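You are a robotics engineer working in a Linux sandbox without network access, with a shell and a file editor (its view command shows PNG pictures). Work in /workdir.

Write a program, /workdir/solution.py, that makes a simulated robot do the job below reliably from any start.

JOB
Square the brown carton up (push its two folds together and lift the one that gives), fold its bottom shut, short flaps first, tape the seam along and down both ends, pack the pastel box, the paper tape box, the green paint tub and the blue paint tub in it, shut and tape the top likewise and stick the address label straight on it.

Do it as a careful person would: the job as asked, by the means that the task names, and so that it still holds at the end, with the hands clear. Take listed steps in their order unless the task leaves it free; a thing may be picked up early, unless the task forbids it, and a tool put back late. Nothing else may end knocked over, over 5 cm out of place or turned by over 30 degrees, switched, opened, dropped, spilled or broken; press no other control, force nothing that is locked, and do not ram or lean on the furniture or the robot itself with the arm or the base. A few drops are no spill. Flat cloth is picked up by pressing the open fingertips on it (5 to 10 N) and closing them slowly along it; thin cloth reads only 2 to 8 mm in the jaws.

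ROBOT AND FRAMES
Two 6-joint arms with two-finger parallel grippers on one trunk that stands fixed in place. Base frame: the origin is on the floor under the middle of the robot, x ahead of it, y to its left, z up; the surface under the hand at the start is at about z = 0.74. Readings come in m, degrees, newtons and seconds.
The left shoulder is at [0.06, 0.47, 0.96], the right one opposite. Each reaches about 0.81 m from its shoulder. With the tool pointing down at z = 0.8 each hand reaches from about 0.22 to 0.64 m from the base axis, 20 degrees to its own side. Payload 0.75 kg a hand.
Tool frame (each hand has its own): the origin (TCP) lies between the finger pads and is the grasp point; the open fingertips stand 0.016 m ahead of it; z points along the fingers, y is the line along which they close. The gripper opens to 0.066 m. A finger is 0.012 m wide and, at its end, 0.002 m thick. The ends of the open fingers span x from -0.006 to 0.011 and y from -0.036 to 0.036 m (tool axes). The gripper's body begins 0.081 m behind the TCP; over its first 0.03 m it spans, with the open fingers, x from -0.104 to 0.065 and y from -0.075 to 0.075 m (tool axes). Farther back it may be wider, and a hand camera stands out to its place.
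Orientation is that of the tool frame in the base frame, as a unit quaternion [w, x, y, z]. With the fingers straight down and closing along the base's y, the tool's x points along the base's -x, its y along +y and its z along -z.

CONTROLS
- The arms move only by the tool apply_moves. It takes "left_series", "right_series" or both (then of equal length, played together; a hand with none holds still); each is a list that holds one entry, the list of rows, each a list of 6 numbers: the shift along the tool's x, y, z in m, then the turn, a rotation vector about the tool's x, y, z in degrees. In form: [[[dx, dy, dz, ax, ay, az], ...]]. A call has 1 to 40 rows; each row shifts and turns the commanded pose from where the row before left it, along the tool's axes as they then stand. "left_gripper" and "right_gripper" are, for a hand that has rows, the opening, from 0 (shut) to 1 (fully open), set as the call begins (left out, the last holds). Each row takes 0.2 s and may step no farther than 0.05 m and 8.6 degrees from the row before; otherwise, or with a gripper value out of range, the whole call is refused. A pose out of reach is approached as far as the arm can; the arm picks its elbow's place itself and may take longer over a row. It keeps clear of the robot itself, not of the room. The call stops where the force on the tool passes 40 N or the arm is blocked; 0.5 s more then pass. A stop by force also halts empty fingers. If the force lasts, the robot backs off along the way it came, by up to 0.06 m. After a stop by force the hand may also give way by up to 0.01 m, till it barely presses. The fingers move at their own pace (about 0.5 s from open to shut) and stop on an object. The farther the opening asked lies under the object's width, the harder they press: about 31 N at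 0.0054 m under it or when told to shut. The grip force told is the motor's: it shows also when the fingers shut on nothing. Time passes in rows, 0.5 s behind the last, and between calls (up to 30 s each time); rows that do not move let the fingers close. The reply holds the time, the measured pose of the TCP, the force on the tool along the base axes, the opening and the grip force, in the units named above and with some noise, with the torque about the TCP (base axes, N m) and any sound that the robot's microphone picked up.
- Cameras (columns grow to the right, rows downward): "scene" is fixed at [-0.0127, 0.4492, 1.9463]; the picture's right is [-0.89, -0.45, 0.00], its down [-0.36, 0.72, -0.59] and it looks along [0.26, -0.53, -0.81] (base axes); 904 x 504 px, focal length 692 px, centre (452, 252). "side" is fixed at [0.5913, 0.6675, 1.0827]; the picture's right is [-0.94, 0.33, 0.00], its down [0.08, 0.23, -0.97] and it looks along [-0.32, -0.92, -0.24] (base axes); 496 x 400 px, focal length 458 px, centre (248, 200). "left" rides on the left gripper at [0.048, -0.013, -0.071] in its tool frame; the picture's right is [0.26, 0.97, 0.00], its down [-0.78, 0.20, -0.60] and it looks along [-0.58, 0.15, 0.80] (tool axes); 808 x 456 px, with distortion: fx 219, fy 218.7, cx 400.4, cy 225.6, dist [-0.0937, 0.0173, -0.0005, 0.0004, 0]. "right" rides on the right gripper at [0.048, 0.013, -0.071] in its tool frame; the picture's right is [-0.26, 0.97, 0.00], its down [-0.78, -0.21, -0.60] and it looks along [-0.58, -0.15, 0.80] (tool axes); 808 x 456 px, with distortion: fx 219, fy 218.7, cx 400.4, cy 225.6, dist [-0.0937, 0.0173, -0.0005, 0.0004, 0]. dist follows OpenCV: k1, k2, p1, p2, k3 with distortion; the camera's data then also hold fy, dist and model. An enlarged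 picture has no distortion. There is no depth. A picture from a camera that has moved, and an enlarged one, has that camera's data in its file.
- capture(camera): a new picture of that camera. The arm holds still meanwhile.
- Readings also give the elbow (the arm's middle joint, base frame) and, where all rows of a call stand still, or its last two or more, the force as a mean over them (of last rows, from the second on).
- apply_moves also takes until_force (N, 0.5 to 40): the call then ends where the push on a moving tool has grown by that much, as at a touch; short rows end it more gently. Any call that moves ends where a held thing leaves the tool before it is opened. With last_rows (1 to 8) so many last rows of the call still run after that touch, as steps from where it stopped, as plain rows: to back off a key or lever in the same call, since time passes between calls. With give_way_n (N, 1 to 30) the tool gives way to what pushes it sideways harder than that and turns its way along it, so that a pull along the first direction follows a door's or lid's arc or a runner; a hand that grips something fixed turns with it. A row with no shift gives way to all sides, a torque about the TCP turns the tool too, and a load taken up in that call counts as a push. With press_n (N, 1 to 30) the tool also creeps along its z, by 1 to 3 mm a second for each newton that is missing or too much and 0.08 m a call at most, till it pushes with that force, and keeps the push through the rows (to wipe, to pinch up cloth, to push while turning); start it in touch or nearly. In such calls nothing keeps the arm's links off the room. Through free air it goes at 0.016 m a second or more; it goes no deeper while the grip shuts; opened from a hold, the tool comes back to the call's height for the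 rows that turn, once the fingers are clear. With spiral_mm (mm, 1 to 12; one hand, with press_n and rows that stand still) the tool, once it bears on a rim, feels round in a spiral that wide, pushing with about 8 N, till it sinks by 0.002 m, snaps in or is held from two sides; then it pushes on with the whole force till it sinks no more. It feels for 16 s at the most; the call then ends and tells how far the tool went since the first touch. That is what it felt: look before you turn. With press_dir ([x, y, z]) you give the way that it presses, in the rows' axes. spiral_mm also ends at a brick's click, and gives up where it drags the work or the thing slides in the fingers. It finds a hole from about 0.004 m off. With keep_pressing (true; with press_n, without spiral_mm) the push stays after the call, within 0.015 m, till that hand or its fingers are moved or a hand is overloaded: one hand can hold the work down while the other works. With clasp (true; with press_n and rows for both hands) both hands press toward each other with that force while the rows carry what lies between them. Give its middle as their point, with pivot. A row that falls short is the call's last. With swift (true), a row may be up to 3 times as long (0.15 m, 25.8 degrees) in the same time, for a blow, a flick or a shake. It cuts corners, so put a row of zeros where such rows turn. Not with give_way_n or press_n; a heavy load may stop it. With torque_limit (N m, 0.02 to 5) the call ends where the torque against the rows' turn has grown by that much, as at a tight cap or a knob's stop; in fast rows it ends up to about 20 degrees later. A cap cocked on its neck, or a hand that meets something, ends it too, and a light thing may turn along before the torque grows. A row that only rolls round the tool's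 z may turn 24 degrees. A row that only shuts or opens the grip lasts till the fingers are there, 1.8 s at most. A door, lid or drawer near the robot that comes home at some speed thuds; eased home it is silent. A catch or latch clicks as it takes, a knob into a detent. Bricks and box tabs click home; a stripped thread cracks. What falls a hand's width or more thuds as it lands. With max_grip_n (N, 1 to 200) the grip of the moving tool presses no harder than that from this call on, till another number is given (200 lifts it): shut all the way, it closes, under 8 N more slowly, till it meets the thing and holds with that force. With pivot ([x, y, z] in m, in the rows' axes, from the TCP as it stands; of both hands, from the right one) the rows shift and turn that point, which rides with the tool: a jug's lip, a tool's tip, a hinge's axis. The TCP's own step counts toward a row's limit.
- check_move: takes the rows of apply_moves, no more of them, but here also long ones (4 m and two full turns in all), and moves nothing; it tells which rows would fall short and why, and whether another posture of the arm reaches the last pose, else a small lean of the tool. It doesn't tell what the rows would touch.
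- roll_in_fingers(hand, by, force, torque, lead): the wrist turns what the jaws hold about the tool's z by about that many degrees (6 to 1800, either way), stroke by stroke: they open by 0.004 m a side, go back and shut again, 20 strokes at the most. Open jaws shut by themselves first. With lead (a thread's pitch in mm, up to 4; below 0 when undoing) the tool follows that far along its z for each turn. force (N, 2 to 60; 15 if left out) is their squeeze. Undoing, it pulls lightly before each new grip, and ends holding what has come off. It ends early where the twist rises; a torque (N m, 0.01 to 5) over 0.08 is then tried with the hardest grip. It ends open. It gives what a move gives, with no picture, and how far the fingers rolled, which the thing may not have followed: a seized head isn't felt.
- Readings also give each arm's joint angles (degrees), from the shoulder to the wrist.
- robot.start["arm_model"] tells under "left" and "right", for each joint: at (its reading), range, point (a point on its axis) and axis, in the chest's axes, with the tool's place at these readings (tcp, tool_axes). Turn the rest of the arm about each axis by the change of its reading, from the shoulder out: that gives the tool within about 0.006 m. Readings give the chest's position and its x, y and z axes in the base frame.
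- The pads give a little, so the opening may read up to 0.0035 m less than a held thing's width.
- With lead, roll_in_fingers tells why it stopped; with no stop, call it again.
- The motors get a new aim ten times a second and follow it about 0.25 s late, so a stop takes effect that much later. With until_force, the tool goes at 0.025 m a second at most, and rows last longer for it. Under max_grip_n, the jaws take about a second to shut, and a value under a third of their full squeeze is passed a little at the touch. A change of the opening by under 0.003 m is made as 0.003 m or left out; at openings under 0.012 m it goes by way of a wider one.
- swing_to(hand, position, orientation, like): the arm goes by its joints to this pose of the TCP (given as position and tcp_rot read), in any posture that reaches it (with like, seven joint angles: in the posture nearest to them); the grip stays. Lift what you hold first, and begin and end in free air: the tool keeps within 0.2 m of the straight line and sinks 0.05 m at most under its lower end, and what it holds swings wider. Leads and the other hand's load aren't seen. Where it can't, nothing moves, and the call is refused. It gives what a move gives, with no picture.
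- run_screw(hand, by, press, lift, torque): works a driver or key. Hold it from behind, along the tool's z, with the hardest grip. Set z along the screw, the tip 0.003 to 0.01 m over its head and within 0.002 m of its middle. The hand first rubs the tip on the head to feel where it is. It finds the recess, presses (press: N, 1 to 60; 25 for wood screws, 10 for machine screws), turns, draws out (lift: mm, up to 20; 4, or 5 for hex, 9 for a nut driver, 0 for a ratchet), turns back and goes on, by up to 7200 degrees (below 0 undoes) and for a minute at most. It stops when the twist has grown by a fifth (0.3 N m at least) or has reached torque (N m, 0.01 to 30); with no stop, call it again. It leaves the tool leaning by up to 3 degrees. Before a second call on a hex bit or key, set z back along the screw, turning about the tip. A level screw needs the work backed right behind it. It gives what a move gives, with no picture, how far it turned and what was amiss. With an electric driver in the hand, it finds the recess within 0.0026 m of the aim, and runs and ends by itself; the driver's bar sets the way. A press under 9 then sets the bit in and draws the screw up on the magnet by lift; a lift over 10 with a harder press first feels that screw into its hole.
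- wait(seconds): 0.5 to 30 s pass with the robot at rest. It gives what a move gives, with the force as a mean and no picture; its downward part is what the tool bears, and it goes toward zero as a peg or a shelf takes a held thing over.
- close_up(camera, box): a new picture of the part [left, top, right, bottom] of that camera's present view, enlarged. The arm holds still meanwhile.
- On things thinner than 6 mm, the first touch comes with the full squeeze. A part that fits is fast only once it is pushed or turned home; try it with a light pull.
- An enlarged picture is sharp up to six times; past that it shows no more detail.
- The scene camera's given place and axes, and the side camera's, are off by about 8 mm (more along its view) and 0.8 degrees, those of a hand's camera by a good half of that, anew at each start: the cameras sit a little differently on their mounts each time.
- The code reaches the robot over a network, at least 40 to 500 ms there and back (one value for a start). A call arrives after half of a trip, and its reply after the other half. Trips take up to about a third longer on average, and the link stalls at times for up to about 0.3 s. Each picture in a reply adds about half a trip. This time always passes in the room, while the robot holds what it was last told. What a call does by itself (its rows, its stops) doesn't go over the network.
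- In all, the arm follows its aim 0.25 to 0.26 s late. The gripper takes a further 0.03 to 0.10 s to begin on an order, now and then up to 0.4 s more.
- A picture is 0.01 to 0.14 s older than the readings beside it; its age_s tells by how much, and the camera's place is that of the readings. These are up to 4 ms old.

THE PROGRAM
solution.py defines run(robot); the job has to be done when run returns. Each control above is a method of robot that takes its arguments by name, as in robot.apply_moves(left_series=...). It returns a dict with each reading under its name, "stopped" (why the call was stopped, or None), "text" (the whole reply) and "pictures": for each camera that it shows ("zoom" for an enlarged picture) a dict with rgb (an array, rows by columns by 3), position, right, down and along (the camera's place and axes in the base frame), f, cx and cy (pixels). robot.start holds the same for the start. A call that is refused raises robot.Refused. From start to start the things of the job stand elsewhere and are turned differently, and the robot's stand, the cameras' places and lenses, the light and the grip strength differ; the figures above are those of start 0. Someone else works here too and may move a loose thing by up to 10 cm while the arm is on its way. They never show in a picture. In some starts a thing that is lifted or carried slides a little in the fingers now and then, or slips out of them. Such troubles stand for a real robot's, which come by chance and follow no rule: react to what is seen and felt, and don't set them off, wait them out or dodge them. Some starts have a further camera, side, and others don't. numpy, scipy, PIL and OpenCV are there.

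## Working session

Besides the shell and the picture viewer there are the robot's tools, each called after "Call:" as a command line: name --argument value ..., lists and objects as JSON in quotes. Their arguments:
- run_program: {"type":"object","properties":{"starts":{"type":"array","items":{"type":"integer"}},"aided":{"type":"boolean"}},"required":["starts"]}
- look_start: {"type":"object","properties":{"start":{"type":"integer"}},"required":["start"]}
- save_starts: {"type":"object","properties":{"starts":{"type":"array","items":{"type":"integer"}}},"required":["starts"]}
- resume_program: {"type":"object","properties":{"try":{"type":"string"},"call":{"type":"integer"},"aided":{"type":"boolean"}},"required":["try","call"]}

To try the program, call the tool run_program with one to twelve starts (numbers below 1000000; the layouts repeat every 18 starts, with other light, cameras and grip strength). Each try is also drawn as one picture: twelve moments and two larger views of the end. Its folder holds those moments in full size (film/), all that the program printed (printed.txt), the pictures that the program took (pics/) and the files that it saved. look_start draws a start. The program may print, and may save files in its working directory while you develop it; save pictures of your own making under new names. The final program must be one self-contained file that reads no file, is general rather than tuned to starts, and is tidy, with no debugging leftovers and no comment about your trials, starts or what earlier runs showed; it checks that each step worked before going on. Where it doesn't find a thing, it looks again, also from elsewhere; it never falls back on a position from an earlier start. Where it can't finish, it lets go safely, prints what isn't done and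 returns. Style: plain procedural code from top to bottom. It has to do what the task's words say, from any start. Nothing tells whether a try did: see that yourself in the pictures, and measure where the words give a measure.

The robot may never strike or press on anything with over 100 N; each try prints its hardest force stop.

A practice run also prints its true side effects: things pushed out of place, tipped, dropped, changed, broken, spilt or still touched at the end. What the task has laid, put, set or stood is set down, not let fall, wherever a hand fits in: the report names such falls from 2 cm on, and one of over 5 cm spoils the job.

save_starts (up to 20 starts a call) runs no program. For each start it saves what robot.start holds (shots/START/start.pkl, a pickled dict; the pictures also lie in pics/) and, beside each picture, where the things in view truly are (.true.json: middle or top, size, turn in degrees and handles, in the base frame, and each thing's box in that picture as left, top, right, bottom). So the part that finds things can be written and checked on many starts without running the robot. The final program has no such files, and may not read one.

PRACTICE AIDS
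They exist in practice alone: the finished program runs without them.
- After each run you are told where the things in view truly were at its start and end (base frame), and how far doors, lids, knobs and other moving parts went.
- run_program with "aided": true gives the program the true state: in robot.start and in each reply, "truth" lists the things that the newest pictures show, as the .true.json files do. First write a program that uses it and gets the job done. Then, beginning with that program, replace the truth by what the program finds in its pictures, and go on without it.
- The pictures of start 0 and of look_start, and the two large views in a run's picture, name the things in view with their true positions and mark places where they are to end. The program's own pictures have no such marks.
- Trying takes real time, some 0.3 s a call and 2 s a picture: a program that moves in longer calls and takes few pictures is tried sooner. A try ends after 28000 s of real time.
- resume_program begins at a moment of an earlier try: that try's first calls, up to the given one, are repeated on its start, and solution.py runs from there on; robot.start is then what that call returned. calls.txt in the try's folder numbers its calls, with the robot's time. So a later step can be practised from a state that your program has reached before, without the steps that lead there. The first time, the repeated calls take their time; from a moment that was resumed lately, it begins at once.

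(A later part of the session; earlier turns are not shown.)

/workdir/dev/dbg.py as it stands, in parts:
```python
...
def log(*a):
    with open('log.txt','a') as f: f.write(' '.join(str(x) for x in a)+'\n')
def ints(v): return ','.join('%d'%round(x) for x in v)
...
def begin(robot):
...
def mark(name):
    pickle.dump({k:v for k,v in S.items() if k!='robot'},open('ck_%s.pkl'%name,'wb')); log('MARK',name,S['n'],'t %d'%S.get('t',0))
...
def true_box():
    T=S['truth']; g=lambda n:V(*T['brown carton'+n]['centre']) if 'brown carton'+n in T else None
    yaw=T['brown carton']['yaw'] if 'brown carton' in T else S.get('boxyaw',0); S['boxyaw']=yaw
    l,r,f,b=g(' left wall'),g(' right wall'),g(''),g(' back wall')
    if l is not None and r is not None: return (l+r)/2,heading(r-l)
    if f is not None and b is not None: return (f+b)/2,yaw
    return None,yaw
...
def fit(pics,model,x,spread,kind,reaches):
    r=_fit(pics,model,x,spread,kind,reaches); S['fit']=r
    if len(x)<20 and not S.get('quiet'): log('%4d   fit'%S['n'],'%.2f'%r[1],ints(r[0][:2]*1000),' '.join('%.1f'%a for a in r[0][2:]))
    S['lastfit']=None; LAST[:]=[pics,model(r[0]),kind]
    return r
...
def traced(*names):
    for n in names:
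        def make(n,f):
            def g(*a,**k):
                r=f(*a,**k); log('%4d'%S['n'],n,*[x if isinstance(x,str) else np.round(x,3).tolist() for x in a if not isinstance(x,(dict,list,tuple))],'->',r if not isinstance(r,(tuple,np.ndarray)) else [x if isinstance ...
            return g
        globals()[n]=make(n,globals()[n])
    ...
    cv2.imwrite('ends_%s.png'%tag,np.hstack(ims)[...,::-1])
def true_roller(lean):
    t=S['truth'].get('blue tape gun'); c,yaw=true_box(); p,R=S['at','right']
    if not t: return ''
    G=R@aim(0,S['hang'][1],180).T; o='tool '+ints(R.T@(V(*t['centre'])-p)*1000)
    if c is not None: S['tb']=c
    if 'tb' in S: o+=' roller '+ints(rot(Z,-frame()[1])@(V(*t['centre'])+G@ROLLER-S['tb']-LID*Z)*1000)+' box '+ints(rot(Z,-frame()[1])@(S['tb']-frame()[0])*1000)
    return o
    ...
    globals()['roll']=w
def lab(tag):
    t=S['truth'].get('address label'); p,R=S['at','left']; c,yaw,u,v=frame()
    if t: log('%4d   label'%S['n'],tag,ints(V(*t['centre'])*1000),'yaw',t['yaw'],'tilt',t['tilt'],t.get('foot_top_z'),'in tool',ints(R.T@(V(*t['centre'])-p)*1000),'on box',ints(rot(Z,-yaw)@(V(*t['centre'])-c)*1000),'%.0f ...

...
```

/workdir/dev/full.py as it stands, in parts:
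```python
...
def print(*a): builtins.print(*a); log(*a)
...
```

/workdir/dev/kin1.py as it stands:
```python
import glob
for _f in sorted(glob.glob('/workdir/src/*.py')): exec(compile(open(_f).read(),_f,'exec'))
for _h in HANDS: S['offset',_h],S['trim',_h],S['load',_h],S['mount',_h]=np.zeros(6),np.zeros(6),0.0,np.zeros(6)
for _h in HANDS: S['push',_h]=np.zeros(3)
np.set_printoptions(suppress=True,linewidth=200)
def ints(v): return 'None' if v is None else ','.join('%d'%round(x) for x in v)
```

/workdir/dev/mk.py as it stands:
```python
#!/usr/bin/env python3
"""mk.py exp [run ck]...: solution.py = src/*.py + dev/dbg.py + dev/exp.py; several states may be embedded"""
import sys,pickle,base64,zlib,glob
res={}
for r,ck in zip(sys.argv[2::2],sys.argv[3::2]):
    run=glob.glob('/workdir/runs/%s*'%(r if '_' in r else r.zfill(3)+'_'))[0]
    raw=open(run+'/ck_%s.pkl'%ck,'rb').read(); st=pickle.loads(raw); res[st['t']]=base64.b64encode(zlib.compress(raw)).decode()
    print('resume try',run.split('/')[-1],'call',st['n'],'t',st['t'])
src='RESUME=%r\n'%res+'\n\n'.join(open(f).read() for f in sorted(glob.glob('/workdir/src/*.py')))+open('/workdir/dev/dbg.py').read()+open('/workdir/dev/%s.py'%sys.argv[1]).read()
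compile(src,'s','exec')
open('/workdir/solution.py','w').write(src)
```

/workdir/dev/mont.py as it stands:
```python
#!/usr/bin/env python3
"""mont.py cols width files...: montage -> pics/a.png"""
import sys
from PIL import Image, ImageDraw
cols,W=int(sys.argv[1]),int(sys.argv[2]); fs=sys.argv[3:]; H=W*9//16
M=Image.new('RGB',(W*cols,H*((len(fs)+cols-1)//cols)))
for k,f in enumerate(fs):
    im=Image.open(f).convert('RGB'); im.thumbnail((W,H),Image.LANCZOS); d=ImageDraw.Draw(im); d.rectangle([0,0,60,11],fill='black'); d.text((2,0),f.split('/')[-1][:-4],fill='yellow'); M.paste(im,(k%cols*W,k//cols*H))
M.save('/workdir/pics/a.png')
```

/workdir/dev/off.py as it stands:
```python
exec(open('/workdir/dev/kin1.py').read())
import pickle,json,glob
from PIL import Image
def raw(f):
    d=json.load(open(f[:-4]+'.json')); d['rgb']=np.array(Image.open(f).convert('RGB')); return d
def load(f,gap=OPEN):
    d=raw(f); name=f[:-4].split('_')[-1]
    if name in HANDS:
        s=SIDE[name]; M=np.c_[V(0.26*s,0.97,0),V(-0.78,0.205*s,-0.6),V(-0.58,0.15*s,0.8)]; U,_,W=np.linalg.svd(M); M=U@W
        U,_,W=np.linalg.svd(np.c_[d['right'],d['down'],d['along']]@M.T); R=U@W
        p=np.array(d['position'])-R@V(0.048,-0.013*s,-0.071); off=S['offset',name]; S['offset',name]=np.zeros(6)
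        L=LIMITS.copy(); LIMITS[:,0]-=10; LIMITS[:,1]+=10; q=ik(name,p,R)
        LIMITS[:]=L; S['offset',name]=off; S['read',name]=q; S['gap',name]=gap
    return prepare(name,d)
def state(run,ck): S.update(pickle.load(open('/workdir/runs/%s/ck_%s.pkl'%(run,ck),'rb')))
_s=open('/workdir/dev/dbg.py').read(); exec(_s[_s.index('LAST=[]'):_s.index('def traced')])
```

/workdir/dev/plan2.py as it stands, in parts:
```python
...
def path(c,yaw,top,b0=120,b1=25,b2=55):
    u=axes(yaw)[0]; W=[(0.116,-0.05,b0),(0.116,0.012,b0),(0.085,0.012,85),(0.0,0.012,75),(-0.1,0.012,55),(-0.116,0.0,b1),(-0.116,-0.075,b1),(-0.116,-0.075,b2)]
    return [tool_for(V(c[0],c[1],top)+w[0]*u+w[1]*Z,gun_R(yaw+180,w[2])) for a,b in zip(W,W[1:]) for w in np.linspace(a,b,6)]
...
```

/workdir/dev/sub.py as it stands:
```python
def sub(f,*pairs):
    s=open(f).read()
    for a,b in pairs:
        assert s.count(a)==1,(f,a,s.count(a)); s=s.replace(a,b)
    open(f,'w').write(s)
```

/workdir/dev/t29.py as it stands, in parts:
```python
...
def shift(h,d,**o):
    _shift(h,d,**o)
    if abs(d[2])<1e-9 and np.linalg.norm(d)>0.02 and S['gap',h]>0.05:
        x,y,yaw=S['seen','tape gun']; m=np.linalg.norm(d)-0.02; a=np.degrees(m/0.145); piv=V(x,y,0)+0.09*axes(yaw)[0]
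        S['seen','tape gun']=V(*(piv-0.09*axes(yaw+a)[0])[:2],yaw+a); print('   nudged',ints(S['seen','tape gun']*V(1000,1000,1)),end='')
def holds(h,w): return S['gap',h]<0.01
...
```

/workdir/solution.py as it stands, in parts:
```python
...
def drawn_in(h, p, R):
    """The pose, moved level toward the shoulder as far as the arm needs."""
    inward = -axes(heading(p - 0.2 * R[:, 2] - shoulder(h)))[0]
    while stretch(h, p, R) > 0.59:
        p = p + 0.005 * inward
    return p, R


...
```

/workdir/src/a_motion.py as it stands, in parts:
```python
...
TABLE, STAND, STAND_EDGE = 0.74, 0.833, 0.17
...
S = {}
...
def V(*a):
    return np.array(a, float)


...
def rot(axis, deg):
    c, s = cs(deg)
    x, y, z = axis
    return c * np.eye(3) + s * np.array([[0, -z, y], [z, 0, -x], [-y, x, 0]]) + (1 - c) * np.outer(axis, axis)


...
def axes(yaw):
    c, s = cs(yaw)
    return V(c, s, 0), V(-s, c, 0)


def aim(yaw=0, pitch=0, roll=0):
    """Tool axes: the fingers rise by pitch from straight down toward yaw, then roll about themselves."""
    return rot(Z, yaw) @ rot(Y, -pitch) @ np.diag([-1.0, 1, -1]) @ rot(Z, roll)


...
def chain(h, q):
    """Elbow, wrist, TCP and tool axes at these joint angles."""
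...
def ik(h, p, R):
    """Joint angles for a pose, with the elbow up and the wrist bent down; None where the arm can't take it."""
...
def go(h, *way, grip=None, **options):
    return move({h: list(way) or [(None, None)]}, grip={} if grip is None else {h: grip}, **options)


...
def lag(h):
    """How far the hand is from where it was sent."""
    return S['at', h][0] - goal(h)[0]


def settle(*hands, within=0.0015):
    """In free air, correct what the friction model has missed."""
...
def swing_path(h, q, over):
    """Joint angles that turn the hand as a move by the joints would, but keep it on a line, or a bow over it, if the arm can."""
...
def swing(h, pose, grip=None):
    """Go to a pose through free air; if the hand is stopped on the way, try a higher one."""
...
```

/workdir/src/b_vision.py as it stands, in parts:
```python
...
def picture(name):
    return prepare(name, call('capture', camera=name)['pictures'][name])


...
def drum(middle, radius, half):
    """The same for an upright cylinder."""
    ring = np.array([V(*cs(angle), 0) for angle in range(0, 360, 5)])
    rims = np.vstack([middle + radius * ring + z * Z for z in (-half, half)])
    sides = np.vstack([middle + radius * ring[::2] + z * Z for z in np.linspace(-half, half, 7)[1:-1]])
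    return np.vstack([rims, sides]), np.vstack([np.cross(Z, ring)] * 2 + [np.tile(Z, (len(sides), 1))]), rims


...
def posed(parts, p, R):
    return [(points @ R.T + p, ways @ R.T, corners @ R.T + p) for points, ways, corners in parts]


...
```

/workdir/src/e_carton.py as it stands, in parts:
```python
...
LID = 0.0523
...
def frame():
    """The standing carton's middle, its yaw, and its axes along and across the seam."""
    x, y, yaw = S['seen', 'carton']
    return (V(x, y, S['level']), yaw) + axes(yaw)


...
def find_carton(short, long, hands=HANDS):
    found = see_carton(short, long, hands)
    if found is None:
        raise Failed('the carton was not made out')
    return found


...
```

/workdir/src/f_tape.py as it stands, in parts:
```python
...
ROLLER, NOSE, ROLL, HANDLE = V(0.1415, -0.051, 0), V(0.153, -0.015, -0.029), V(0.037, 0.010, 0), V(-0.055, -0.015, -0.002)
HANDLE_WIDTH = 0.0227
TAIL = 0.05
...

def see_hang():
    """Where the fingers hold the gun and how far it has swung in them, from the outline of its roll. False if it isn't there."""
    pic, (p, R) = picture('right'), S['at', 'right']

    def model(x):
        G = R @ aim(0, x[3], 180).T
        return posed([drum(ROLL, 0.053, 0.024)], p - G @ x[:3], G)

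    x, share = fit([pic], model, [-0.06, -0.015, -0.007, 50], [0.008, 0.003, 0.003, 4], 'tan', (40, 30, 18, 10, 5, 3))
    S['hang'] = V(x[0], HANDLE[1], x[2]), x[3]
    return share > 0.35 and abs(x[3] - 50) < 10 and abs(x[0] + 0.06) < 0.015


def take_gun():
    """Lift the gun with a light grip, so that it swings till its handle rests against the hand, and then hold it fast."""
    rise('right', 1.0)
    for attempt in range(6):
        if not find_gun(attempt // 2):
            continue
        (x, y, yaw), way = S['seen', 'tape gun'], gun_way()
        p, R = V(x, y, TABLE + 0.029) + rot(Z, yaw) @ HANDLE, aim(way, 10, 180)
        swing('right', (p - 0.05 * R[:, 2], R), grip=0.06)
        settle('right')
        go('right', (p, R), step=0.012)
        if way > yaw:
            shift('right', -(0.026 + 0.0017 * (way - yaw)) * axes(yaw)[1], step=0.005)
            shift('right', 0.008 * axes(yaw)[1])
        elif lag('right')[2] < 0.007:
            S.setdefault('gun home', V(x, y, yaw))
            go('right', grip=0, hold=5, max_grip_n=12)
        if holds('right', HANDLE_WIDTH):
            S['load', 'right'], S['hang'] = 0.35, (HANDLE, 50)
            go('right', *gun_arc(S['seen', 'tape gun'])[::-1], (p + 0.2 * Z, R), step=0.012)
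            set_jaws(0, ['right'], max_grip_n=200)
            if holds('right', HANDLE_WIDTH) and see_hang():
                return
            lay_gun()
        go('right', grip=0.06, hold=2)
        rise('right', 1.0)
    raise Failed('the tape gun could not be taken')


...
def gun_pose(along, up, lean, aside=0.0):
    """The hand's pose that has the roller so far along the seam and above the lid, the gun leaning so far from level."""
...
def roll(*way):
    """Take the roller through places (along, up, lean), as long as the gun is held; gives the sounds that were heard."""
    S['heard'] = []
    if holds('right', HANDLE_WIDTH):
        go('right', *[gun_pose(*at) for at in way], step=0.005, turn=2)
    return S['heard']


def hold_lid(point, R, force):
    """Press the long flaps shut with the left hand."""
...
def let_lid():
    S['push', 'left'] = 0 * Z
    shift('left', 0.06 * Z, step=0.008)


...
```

View /workdir/pics/a.png

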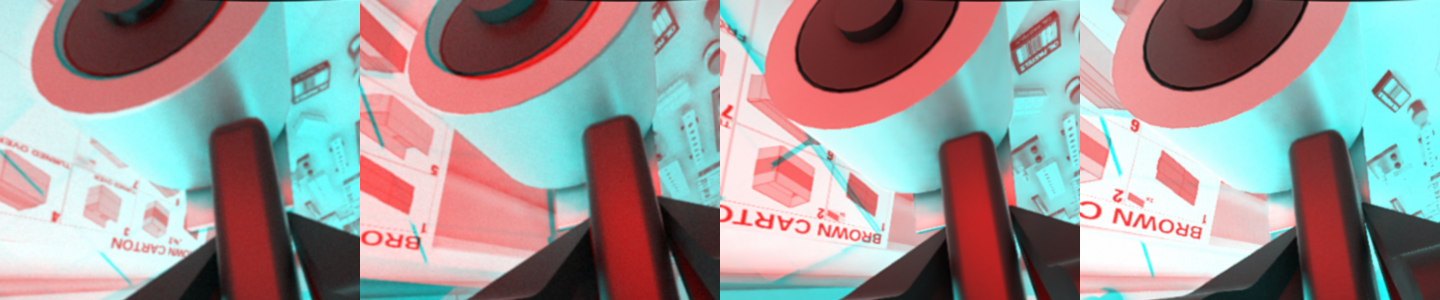

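```bash
cd /workdir; cat > dev/t43.py <<'EOF'
exec(open('/workdir/dev/off.py').read())
state('092_start44','2'); at=S['seen','flat carton']; print(at)
middle=V(*at[:2], TABLE + 0.05) + 0.04 * axes(at[2])[0]
R=aim(65,38); p,R=drawn_in('right',middle - R @ V(-0.05, 0, 0.27),R); q=ik('right',p,R); print(p,q.round(),chain('right',q)[0])
S['goal','right']=q
for k in swing_path('right',ik('right',V(0.265,-0.161,0.951),aim(-11)),0): print(k.round(),chain('right',k)[0].round(3))
EOF
python3 dev/t43.py; ls runs/092_start38/pics | grep png | tail -12 | tr '\n' ' '; ls runs/092_start38/film runs/092_start44/film | tr '\n' ' '; rm -f pics/a.png; python3 dev/mont.py 3 480 $(ls runs/092_start38/pics/*png | tail -9 | head -6) $(ls runs/092_start38/film/* | tail -2) $(ls runs/092_start44/film/* | tail -1)
```

```text
[   0.27593911   -0.0922095  -101.02152893]
[ 0.18138937 -0.31783501  0.97197983] [ 30. -56. 155.  27.  51. -46.] [-0.12637695 -0.57902691  1.17674124]
[ 34. -51. 153.  25.  50. -38.] [-0.104 -0.579  1.194]
[ 36. -47. 151.  23.  49. -31.] [-0.083 -0.576  1.209]
[ 39. -42. 148.  22.  49. -24.] [-0.063 -0.569  1.222]
[ 41. -38. 146.  20.  49. -17.] [-0.045 -0.56   1.233]
[ 42. -34. 143.  19.  49. -10.] [-0.028 -0.55   1.242]
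[ 44. -30. 140.  17.  50.  -4.] [-0.012 -0.539  1.249]
[ 45. -27. 138.  16.  51.   3.] [ 0.003 -0.528  1.255]
[ 47. -23. 135.  14.  52.  10.] [ 0.017 -0.515  1.259]
[ 48. -20. 132.  12.  54.  16.] [ 0.03  -0.503  1.263]
[ 49. -16. 128.  11.  55.  23.] [ 0.043 -0.49   1.265]
[ 50. -13. 125.   9.  57.  30.] [ 0.054 -0.477  1.266]
[ 51. -10. 122.   8.  59.  36.] [ 0.065 -0.464  1.266]
[ 52.  -7. 118.   6.  61.  42.] [ 0.075 -0.45   1.265]
[ 53.  -4. 115.   5.  63.  49.] [ 0.085 -0.437  1.263]
[ 54.  -0. 112.   3.  65.  55.] [ 0.093 -0.423  1.261]
[ 55.   3. 108.   2.  68.  61.] [ 0.101 -0.41   1.257]
[ 56.   6. 104.   0.  70.  67.] [ 0.109 -0.396  1.253]
569_scene.png 612_left.png 613_right.png 614_scene.png 619_left.png 621_left.png 630_left.png 632_right.png 633_scene.png 669_right.png 671_right.png 674_right.png runs/092_start38/film: 00_0s.png 01_78s.png 02_129s.png 03_242s.png 04_420s.png 05_609s.png 06_711s.png 07_948s.png 08_1199s.png 09_1364s.png 10_1512s.png 11_1644s.png  runs/092_start44/film: 00_0s.png 01_13s.png 02_41s.png 03_63s.png 04_86s.png 05_102s.png 06_127s.png 07_151s.png 08_181s.png 09_215s.png 10_269s.png 11_304s.png 
```

View /workdir/pics/a.png

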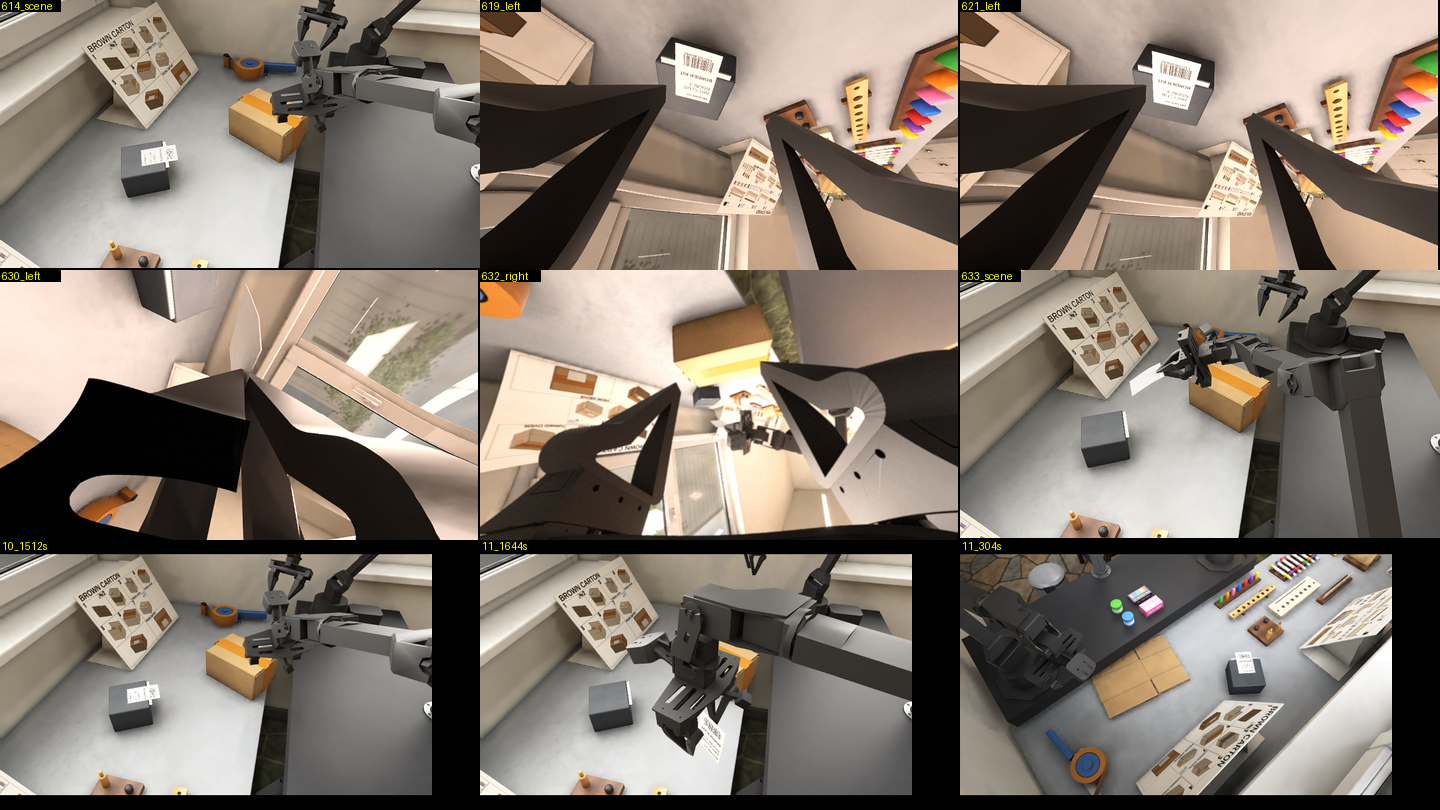

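```bash
cd /workdir
python3 - <<'EOF'
import sys; sys.path.insert(0,'dev')
from sub import sub
s=open('src/f_tape.py').read()
a=s.index('def see_hang'); b=s.index('def take_gun')
s=s[:a]+'''def see_hang(reaches):
    """Where the fingers hold the gun and how far it has swung in them, from the outline of its roll. False if it isn't made out."""
    pic, (p, R), (held, swung) = picture('right'), S['at', 'right'], S['hang']

    def model(x):
        G = R @ aim(0, x[3], 180).T
        return posed([drum(ROLL, 0.053, 0.024)], p - G @ x[:3], G)

    x, share = fit([pic], model, [*held, swung], [0.008, 0.003, 0.003, 4], 'tan', reaches)
    seen = share > 0.35 and abs(x[3] - swung) < 10 and abs(x[0] - held[0]) < 0.015
    if seen:
        S['hang'] = V(x[0], HANDLE[1], x[2]), x[3]
    return seen


'''+s[b:]
open('src/f_tape.py','w').write(s)
sub('src/f_tape.py',("""            if holds('right', HANDLE_WIDTH) and see_hang():
""","""            S['hang'] = HANDLE - V(0.005, 0, 0.005), 50
            if holds('right', HANDLE_WIDTH) and see_hang((40, 30, 18, 10, 5, 3)):
"""))
s=open('dev/dbg.py').read()
a=s.index('def true_roller'); b=s.index('def lab(')
s=s[:a]+'''def true_roller():
    t=S['truth'].get('blue tape gun'); c,_=true_box(); p,R=S['at','right']; _,yaw,u,v=frame(); F=np.c_[u,v,Z]
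    if c is not None: S['tb']=c
    if not t or 'handles' not in t or 'tb' not in S: return ''
    G=R@aim(0,S['hang'][1],180).T; ct=V(*t['centre']); d=G.T@(ct-t['handles'][0])
    pry=np.degrees(np.arctan2(d[1],d[0])-np.arctan2(0.016,0.0935)); sw=np.degrees(np.arctan2(d[2],d[0]))
    return 'true %s pry %.0f sw %.0f box %s'%(ints(F.T@(ct+G@rot(Z,pry)@rot(Y,-sw)@ROLLER-S['tb']-LID*Z)*1000),pry,sw,ints((F.T@(S['tb']-frame()[0]))[:2]*1000))
def trace_roll():
    g=roll
    def w(*way):
        r=g(*way); log('%4d    roll'%S['n'],ints(V(*way[-1])*V(1000,1000,1)),''.join(x[0].upper() for x in r) or '-','lag',ints(rot(Z,-frame()[1])@lag('right')*1000),'g %.1f'%(S['gap','right']*1000),true_roller()); return r
    globals()['roll']=w
'''+s[b:]
open('dev/dbg.py','w').write(s)
EOF
cat > dev/tp1.py <<'EOF'

trace_roll(); traced('see_hang')
def sight(*at):
    see_hang((14,8,4,3)); roll(at); settle('right')
@guarded
def run(robot):
    begin(robot); S['mute']=True
    take_gun(); find_carton(95,52,('left',)); c,yaw,u,v=frame(); top=c+LID*Z
    hold_lid(top - 0.06 * u, aim(yaw, 40), 18)
    swing('right', gun_pose(0.13, 0.06, 100, -0.13))
    go('right', gun_pose(0.135, 0.0, 104, -0.06), gun_pose(0.13, -TAIL, 110), step=0.012)
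    sight(0.13,-TAIL,110); mark('far')
    for d in (-0.05,-0.028,-0.008):
        roll((0.115,d,110))
        for along in np.arange(0.104,0.066,-0.005):
            if 'rip' in roll((along,d,110)): break
        roll((0.115,d,110))
    roll((0.115, 0.012, 108), (0.1, 0.024, 102), (0.088, 0.024, 95)); sight(0.088,0.024,95)
    for up in (0.016,0.012,0.009,0.006,0.003):
        if 'rip' in roll((0.088,up,92)): break
    S['push','right']=-5*Z
    roll((0.064,0.012,87)); roll((0.04,0.012,82))
    let_lid(); shift('left', 0.1 * v - 0.02 * u); hold_lid(top + 0.056 * v, aim(yaw - 90, 50), 14)
    for a,l in ((0.012,78),(-0.016,73),(-0.044,67),(-0.072,58),(-0.1,50),(-0.114,47)): roll((a,0.012,l))
    S['push','right']=0*Z
    roll((-0.135,0.01,42),(-0.135,-0.018,36)); sight(-0.135,-0.018,36); mark('near')
    for d in (-0.018,-0.044):
        roll((-0.118,d,36))
        for along in np.arange(-0.112,-0.085,0.004):
            if 'rip' in roll((along,d,36)): break
        if d>-0.03: roll((-0.118,d,36))
    for lean in (44,52,60):
        if 'snap' in roll((along,d,lean)): break
    roll((-0.15,-0.04,lean)); see_hang((14,8,4,3))
EOF
python3 dev/mk.py tp1 092_start36 5
```

```text
resume try 092_start36 call 300 t 818.1
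```

Call:
resume_program --try "092_start36" --call 300 --aided true

```text
start 36: the program ran to its end; ended at 1031 s after 96 calls; force stops 1, the hardest at 41 N; side effects: kit carton back bottom is still touched; kit gun is still touched; kit paint green is still touched; kit paint blue is still touched; kit pastels is still touched; kit tapes is still touched; picture: runs/094_start36/film.png
truly, at the start (base frame, m): brown carton middle [0.368, -0.282, 0.742], turned -90.0 degrees; pastel box middle [0.387, -0.045, 0.75], turned 12.0 degrees; brown carton inside top [0.324, -0.281, 0.813], turned -90.0 degrees; paper tape box middle [0.386, 0.098, 0.755], turned -176.0 degrees; green paint tub middle [0.268, -0.007, 0.76], turned -143.0 degrees; blue paint tub middle [0.279, 0.07, 0.76], turned 83.0 degrees; address label middle [0.504, 0.0, 0.815], turned -91.0 degrees; brown carton back top flap middle [0.454, -0.422, 0.751], turned to 0.0 degrees (shut 90.0, open 0.0); green brush pen cap middle [0.267, 0.19, 0.768], turned -90.0 degrees; brown carton back wall middle [0.368, -0.422, 0.751], turned to 178.0 degrees (shut 90.0, open 0.0); label feeder middle [0.542, -0.001, 0.777], turned -91.0 degrees; orange brush pen cap middle [0.267, 0.23, 0.768], turned -90.0 degrees; pillar knob middle [0.472, 0.2, 0.765], turned -90.0 degrees; blue tape gun middle [0.467, -0.6, 0.769], turned 19.0 degrees; brown carton back bottom flap middle [0.282, -0.421, 0.751], turned to 0.0 degrees (shut 90.0, open 0.0); brown carton front top flap middle [0.455, -0.282, 0.742], turned to 0.0 degrees (shut 90.0, open 0.0)
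truly, at the end (base frame, m): brown carton middle [0.295, -0.188, 0.861], turned -15.0 degrees; pastel box middle [0.021, 0.039, 0.843], turned 90.0 degrees; brown carton inside top [0.313, -0.118, 0.906], turned -15.0 degrees; paper tape box middle [0.105, 0.042, 0.848], turned 90.0 degrees; green paint tub middle [0.026, -0.072, 0.853], turned -166.0 degrees; blue paint tub middle [0.107, -0.07, 0.853], turned 55.0 degrees; address label middle [0.504, 0.0, 0.815], turned -91.0 degrees; brown carton back bottom flap middle [0.329, -0.085, 0.912], turned to 90.5 degrees (shut 90.0, open 0.0); brown carton back wall middle [0.338, -0.051, 0.861], turned to 92.8 degrees (shut 90.0, open 0.0); brown carton right bottom flap middle [0.381, -0.135, 0.904], turned to 97.4 degrees (shut 90.0, open 0.0); brown carton left bottom flap middle [0.252, -0.104, 0.903], turned to 99.1 degrees (shut 90.0, open 0.0); blue tape gun middle [0.105, -0.065, 1.003], turned -16.0 degrees; brown carton front bottom flap middle [0.304, -0.153, 0.912], turned to 90.4 degrees (shut 90.0, open 0.0); brown carton left wall middle [0.218, -0.093, 0.861], turned to 87.2 degrees (shut 90.0, open 0.0); brown carton back top flap middle [0.338, -0.051, 0.775], turned to 0.5 degrees (shut 90.0, open 0.0); brown carton left top flap middle [0.218, -0.093, 0.779], turned to -0.3 degrees (shut 90.0, open 0.0)
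truly, parts that move: brown carton back top flap turns from 90 (shut) to 0 (open) degrees: 0 at the start, 0 to 2.8 on the way, 0.5 at the end; brown carton back wall turns from 90 (shut) to 0 (open) degrees: 178 at the start, 46.5 to 178 on the way, 92.8 at the end; brown carton back bottom flap turns from 90 (shut) to 0 (open) degrees: 0 at the start, 0 to 90.5 on the way, 90.5 at the end; brown carton front top flap turns from 90 (shut) to 0 (open) degrees: 0 at the start, -1.6 to 1.1 on the way, -1.3 at the end; brown carton left top flap turns from 90 (shut) to 0 (open) degrees: 0 at the start, -0.6 to 0 on the way, -0.3 at the end; brown carton left wall turns from 90 (shut) to 0 (open) degrees: 2 at the start, 2 to 133.5 on the way, 87.2 at the end; brown carton left bottom flap turns from 90 (shut) to 0 (open) degrees: 0 at the start, 0 to 163.1 on the way, 99.1 at the end; brown carton front bottom flap turns from 90 (shut) to 0 (open) degrees: 0 at the start, -0.3 to 90.6 on the way, 90.4 at the end
```

```bash
cd /workdir; cat runs/094_start36/log.txt | tr -s ' ' | cut -c1-120
```

```text
 303 match tape gun 0.67 458,-603,19 err -9,-3,0
 310 fit 0.76 -57,-15 -0.0 51.4
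 310 see_hang -> True
 313 fit 0.77 313,-123 -15.4 88.2 52.7 51.4
 323 fit 0.74 -62,-16 -0.0 52.9
 323 see_hang -> True
 324 roll 130,-50,110 - lag 0,0,3 g 22.0 true 134,-3,-50 pry 1 sw 1 box 2,9
MARK far 328 t 888
 329 roll 115,-50,110 - lag 0,0,0 g 22.0 true 118,-1,-54 pry 1 sw 0 box 2,9
 330 roll 104,-50,110 - lag 3,-3,1 g 22.0 true 116,-3,-56 pry 2 sw -0 box 2,9
 331 roll 99,-50,110 - lag 4,-4,0 g 22.0 true 116,-4,-59 pry 3 sw 0 box 2,9
 332 roll 94,-50,110 - lag 5,-3,0 g 22.3 true 117,-4,-63 pry 5 sw 0 box 2,9
 333 roll 89,-50,110 - lag 4,-4,0 g 22.7 true 117,-1,-64 pry 6 sw -1 box 2,9
 334 roll 84,-50,110 - lag 7,-5,0 g 23.0 true 118,-1,-67 pry 7 sw -1 box 2,9
 335 roll 79,-50,110 - lag 10,-5,0 g 23.0 true 116,-2,-66 pry 7 sw -1 box 2,9
 336 roll 74,-50,110 - lag 10,-6,1 g 23.4 true 118,-4,-68 pry 8 sw -1 box 2,8
 337 roll 69,-50,110 - lag 10,-6,1 g 24.1 true 118,-4,-70 pry 9 sw -0 box 1,8
 338 roll 115,-50,110 - lag 0,-1,1 g 22.0 true 125,12,-59 pry 3 sw -4 box 1,8
 339 roll 115,-28,110 - lag 1,-1,1 g 22.0 true 124,13,-37 pry 3 sw -4 box 1,8
 340 roll 104,-28,110 - lag 3,-3,0 g 22.0 true 116,10,-38 pry 2 sw -4 box 1,8
 341 roll 99,-28,110 - lag 4,-3,0 g 22.0 true 118,9,-41 pry 4 sw -4 box 1,8
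 342 roll 94,-28,110 - lag 5,-4,-1 g 22.3 true 118,9,-44 pry 5 sw -4 box 1,8
 343 roll 89,-28,110 - lag 6,-4,0 g 22.7 true 116,10,-45 pry 5 sw -5 box 1,8
 344 roll 84,-28,110 R lag 8,-5,0 g 22.7 true 117,9,-46 pry 6 sw -4 box 1,8
 345 roll 115,-28,110 - lag 0,-1,2 g 22.0 true 123,12,-37 pry 3 sw -4 box 1,8
 346 roll 115,-8,110 - lag 0,-1,1 g 22.0 true 123,12,-18 pry 3 sw -4 box 1,8
 347 roll 104,-8,110 - lag 2,-2,0 g 22.0 true 117,12,-20 pry 3 sw -4 box 1,8
 348 roll 99,-8,110 - lag 3,-3,0 g 22.0 true 117,12,-23 pry 4 sw -5 box 1,8
 349 roll 94,-8,110 - lag 5,-4,-1 g 22.3 true 117,11,-25 pry 5 sw -5 box 1,8
 350 roll 89,-8,110 - lag 6,-5,-1 g 22.7 true 118,8,-28 pry 6 sw -4 box 1,8
 351 roll 84,-8,110 R lag 7,-6,-1 g 22.7 true 116,8,-28 pry 6 sw -5 box 1,8
 352 roll 115,-8,110 - lag 0,-1,2 g 22.0 true 125,13,-20 pry 3 sw -4 box 1,8
 353 roll 88,24,95 - lag -1,-1,0 g 22.0 true 95,14,15 pry 2 sw -5 box 1,8
 354 fit 0.68 -67,-17 -0.0 57.8
 354 see_hang -> True
 355 roll 88,24,95 - lag -1,-1,1 g 22.0 true 95,0,21 pry 2 sw -0 box 1,8
 356 roll 88,16,92 - lag -1,0,0 g 22.0 true 96,0,11 pry 2 sw -0 box 1,8
 357 roll 88,12,92 R lag -2,-1,3 g 22.0 true 92,-2,11 pry 1 sw 0 box 1,8
 358 roll 64,12,87 R lag -1,-3,2 g 22.0 true 68,-4,11 pry 1 sw 0 box 1,8
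 359 roll 40,12,82 RR lag -1,-2,2 g 22.0 true 43,-4,11 pry 0 sw 0 box 1,8
 367 roll 12,12,78 R lag 0,-3,1 g 22.0 true 18,-4,11 pry 1 sw 0 box 1,7
 368 roll -16,12,73 RR lag 0,-3,1 g 22.0 true -10,-6,11 pry 0 sw 1 box 1,7
 369 roll -44,12,67 RR lag 1,-4,1 g 22.0 true -38,-6,12 pry 0 sw 0 box 1,7
 370 roll -72,12,58 R lag 1,-3,-2 g 22.0 true -59,-5,12 pry 2 sw -0 box 1,7
 371 roll -100,12,50 RR lag 1,-3,-2 g 22.0 true -89,-7,12 pry 2 sw -0 box 1,6
 372 roll -114,12,47 - lag -1,-4,-6 g 22.0 true -114,-8,2 pry -0 sw -1 box 1,6
 373 roll -135,-18,36 - lag 2,-3,-2 g 21.6 true -131,-5,-25 pry -0 sw -1 box 1,6
 374 fit 0.48 -70,-15 -0.0 57.6
 374 see_hang -> True
 375 roll -135,-18,36 - lag 1,-3,-3 g 21.6 true -133,-6,-23 pry -0 sw -1 box 1,6
MARK near 377 t 997
 378 roll -118,-18,36 - lag 0,0,1 g 22.0 true -117,0,-18 pry -1 sw -1 box 1,6
 379 roll -112,-18,36 - lag -2,-1,1 g 22.0 true -115,-1,-22 pry -1 sw -1 box 1,6
 380 roll -108,-18,36 - lag -1,-1,1 g 22.3 true -115,0,-24 pry -3 sw -1 box 1,6
 381 roll -104,-18,36 - lag -2,-1,1 g 22.3 true -117,-3,-29 pry -4 sw -0 box 1,6
 382 roll -100,-18,36 - lag -2,-1,1 g 23.0 true -115,0,-31 pry -5 sw -1 box 1,6
 383 roll -96,-18,36 - lag -4,-2,1 g 23.0 true -114,-2,-32 pry -5 sw -0 box 1,6
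 384 roll -92,-18,36 R lag -5,-1,0 g 23.4 true -115,-4,-36 pry -6 sw 0 box 1,6
 385 roll -118,-18,36 - lag 0,-1,0 g 23.4 true -131,-6,-32 pry -6 sw 0 box 1,6
 386 roll -118,-44,36 - lag 0,0,-1 g 23.4 true -131,-7,-59 pry -6 sw 1 box 1,6
 387 roll -112,-44,36 - lag 1,-1,0 g 23.4 true -124,-6,-58 pry -6 sw 1 box 1,6
 388 roll -108,-44,36 - lag 1,0,1 g 23.4 true -122,-8,-59 pry -6 sw 1 box 1,6
 389 roll -104,-44,36 - lag 1,-1,1 g 23.4 true -115,-6,-58 pry -6 sw 1 box 1,6
 390 roll -100,-44,36 - lag -1,-1,0 g 23.4 true -115,-4,-59 pry -6 sw 0 box 1,6
 391 roll -96,-44,36 - lag -3,-1,0 g 23.4 true -114,-4,-60 pry -6 sw 0 box 1,6
 392 roll -92,-44,36 - lag -5,-1,0 g 23.4 true -115,-4,-62 pry -6 sw 1 box 1,6
 393 roll -88,-44,36 - lag -7,-2,0 g 23.8 true -115,-4,-64 pry -7 sw 1 box 2,5
 394 >> apply_moves heard: snap
 394 roll -88,-44,44 S lag -7,-1,-1 g 23.8 true -116,-5,-60 pry -6 sw 1 box 2,4
 395 roll -150,-40,44 - lag -1,-1,0 g 23.4 true -166,-5,-51 pry -6 sw 1 box 2,4
 396 fit 0.34 -54,-9 -0.0 54.9
 396 see_hang -> False
END call 396 t 1030
```

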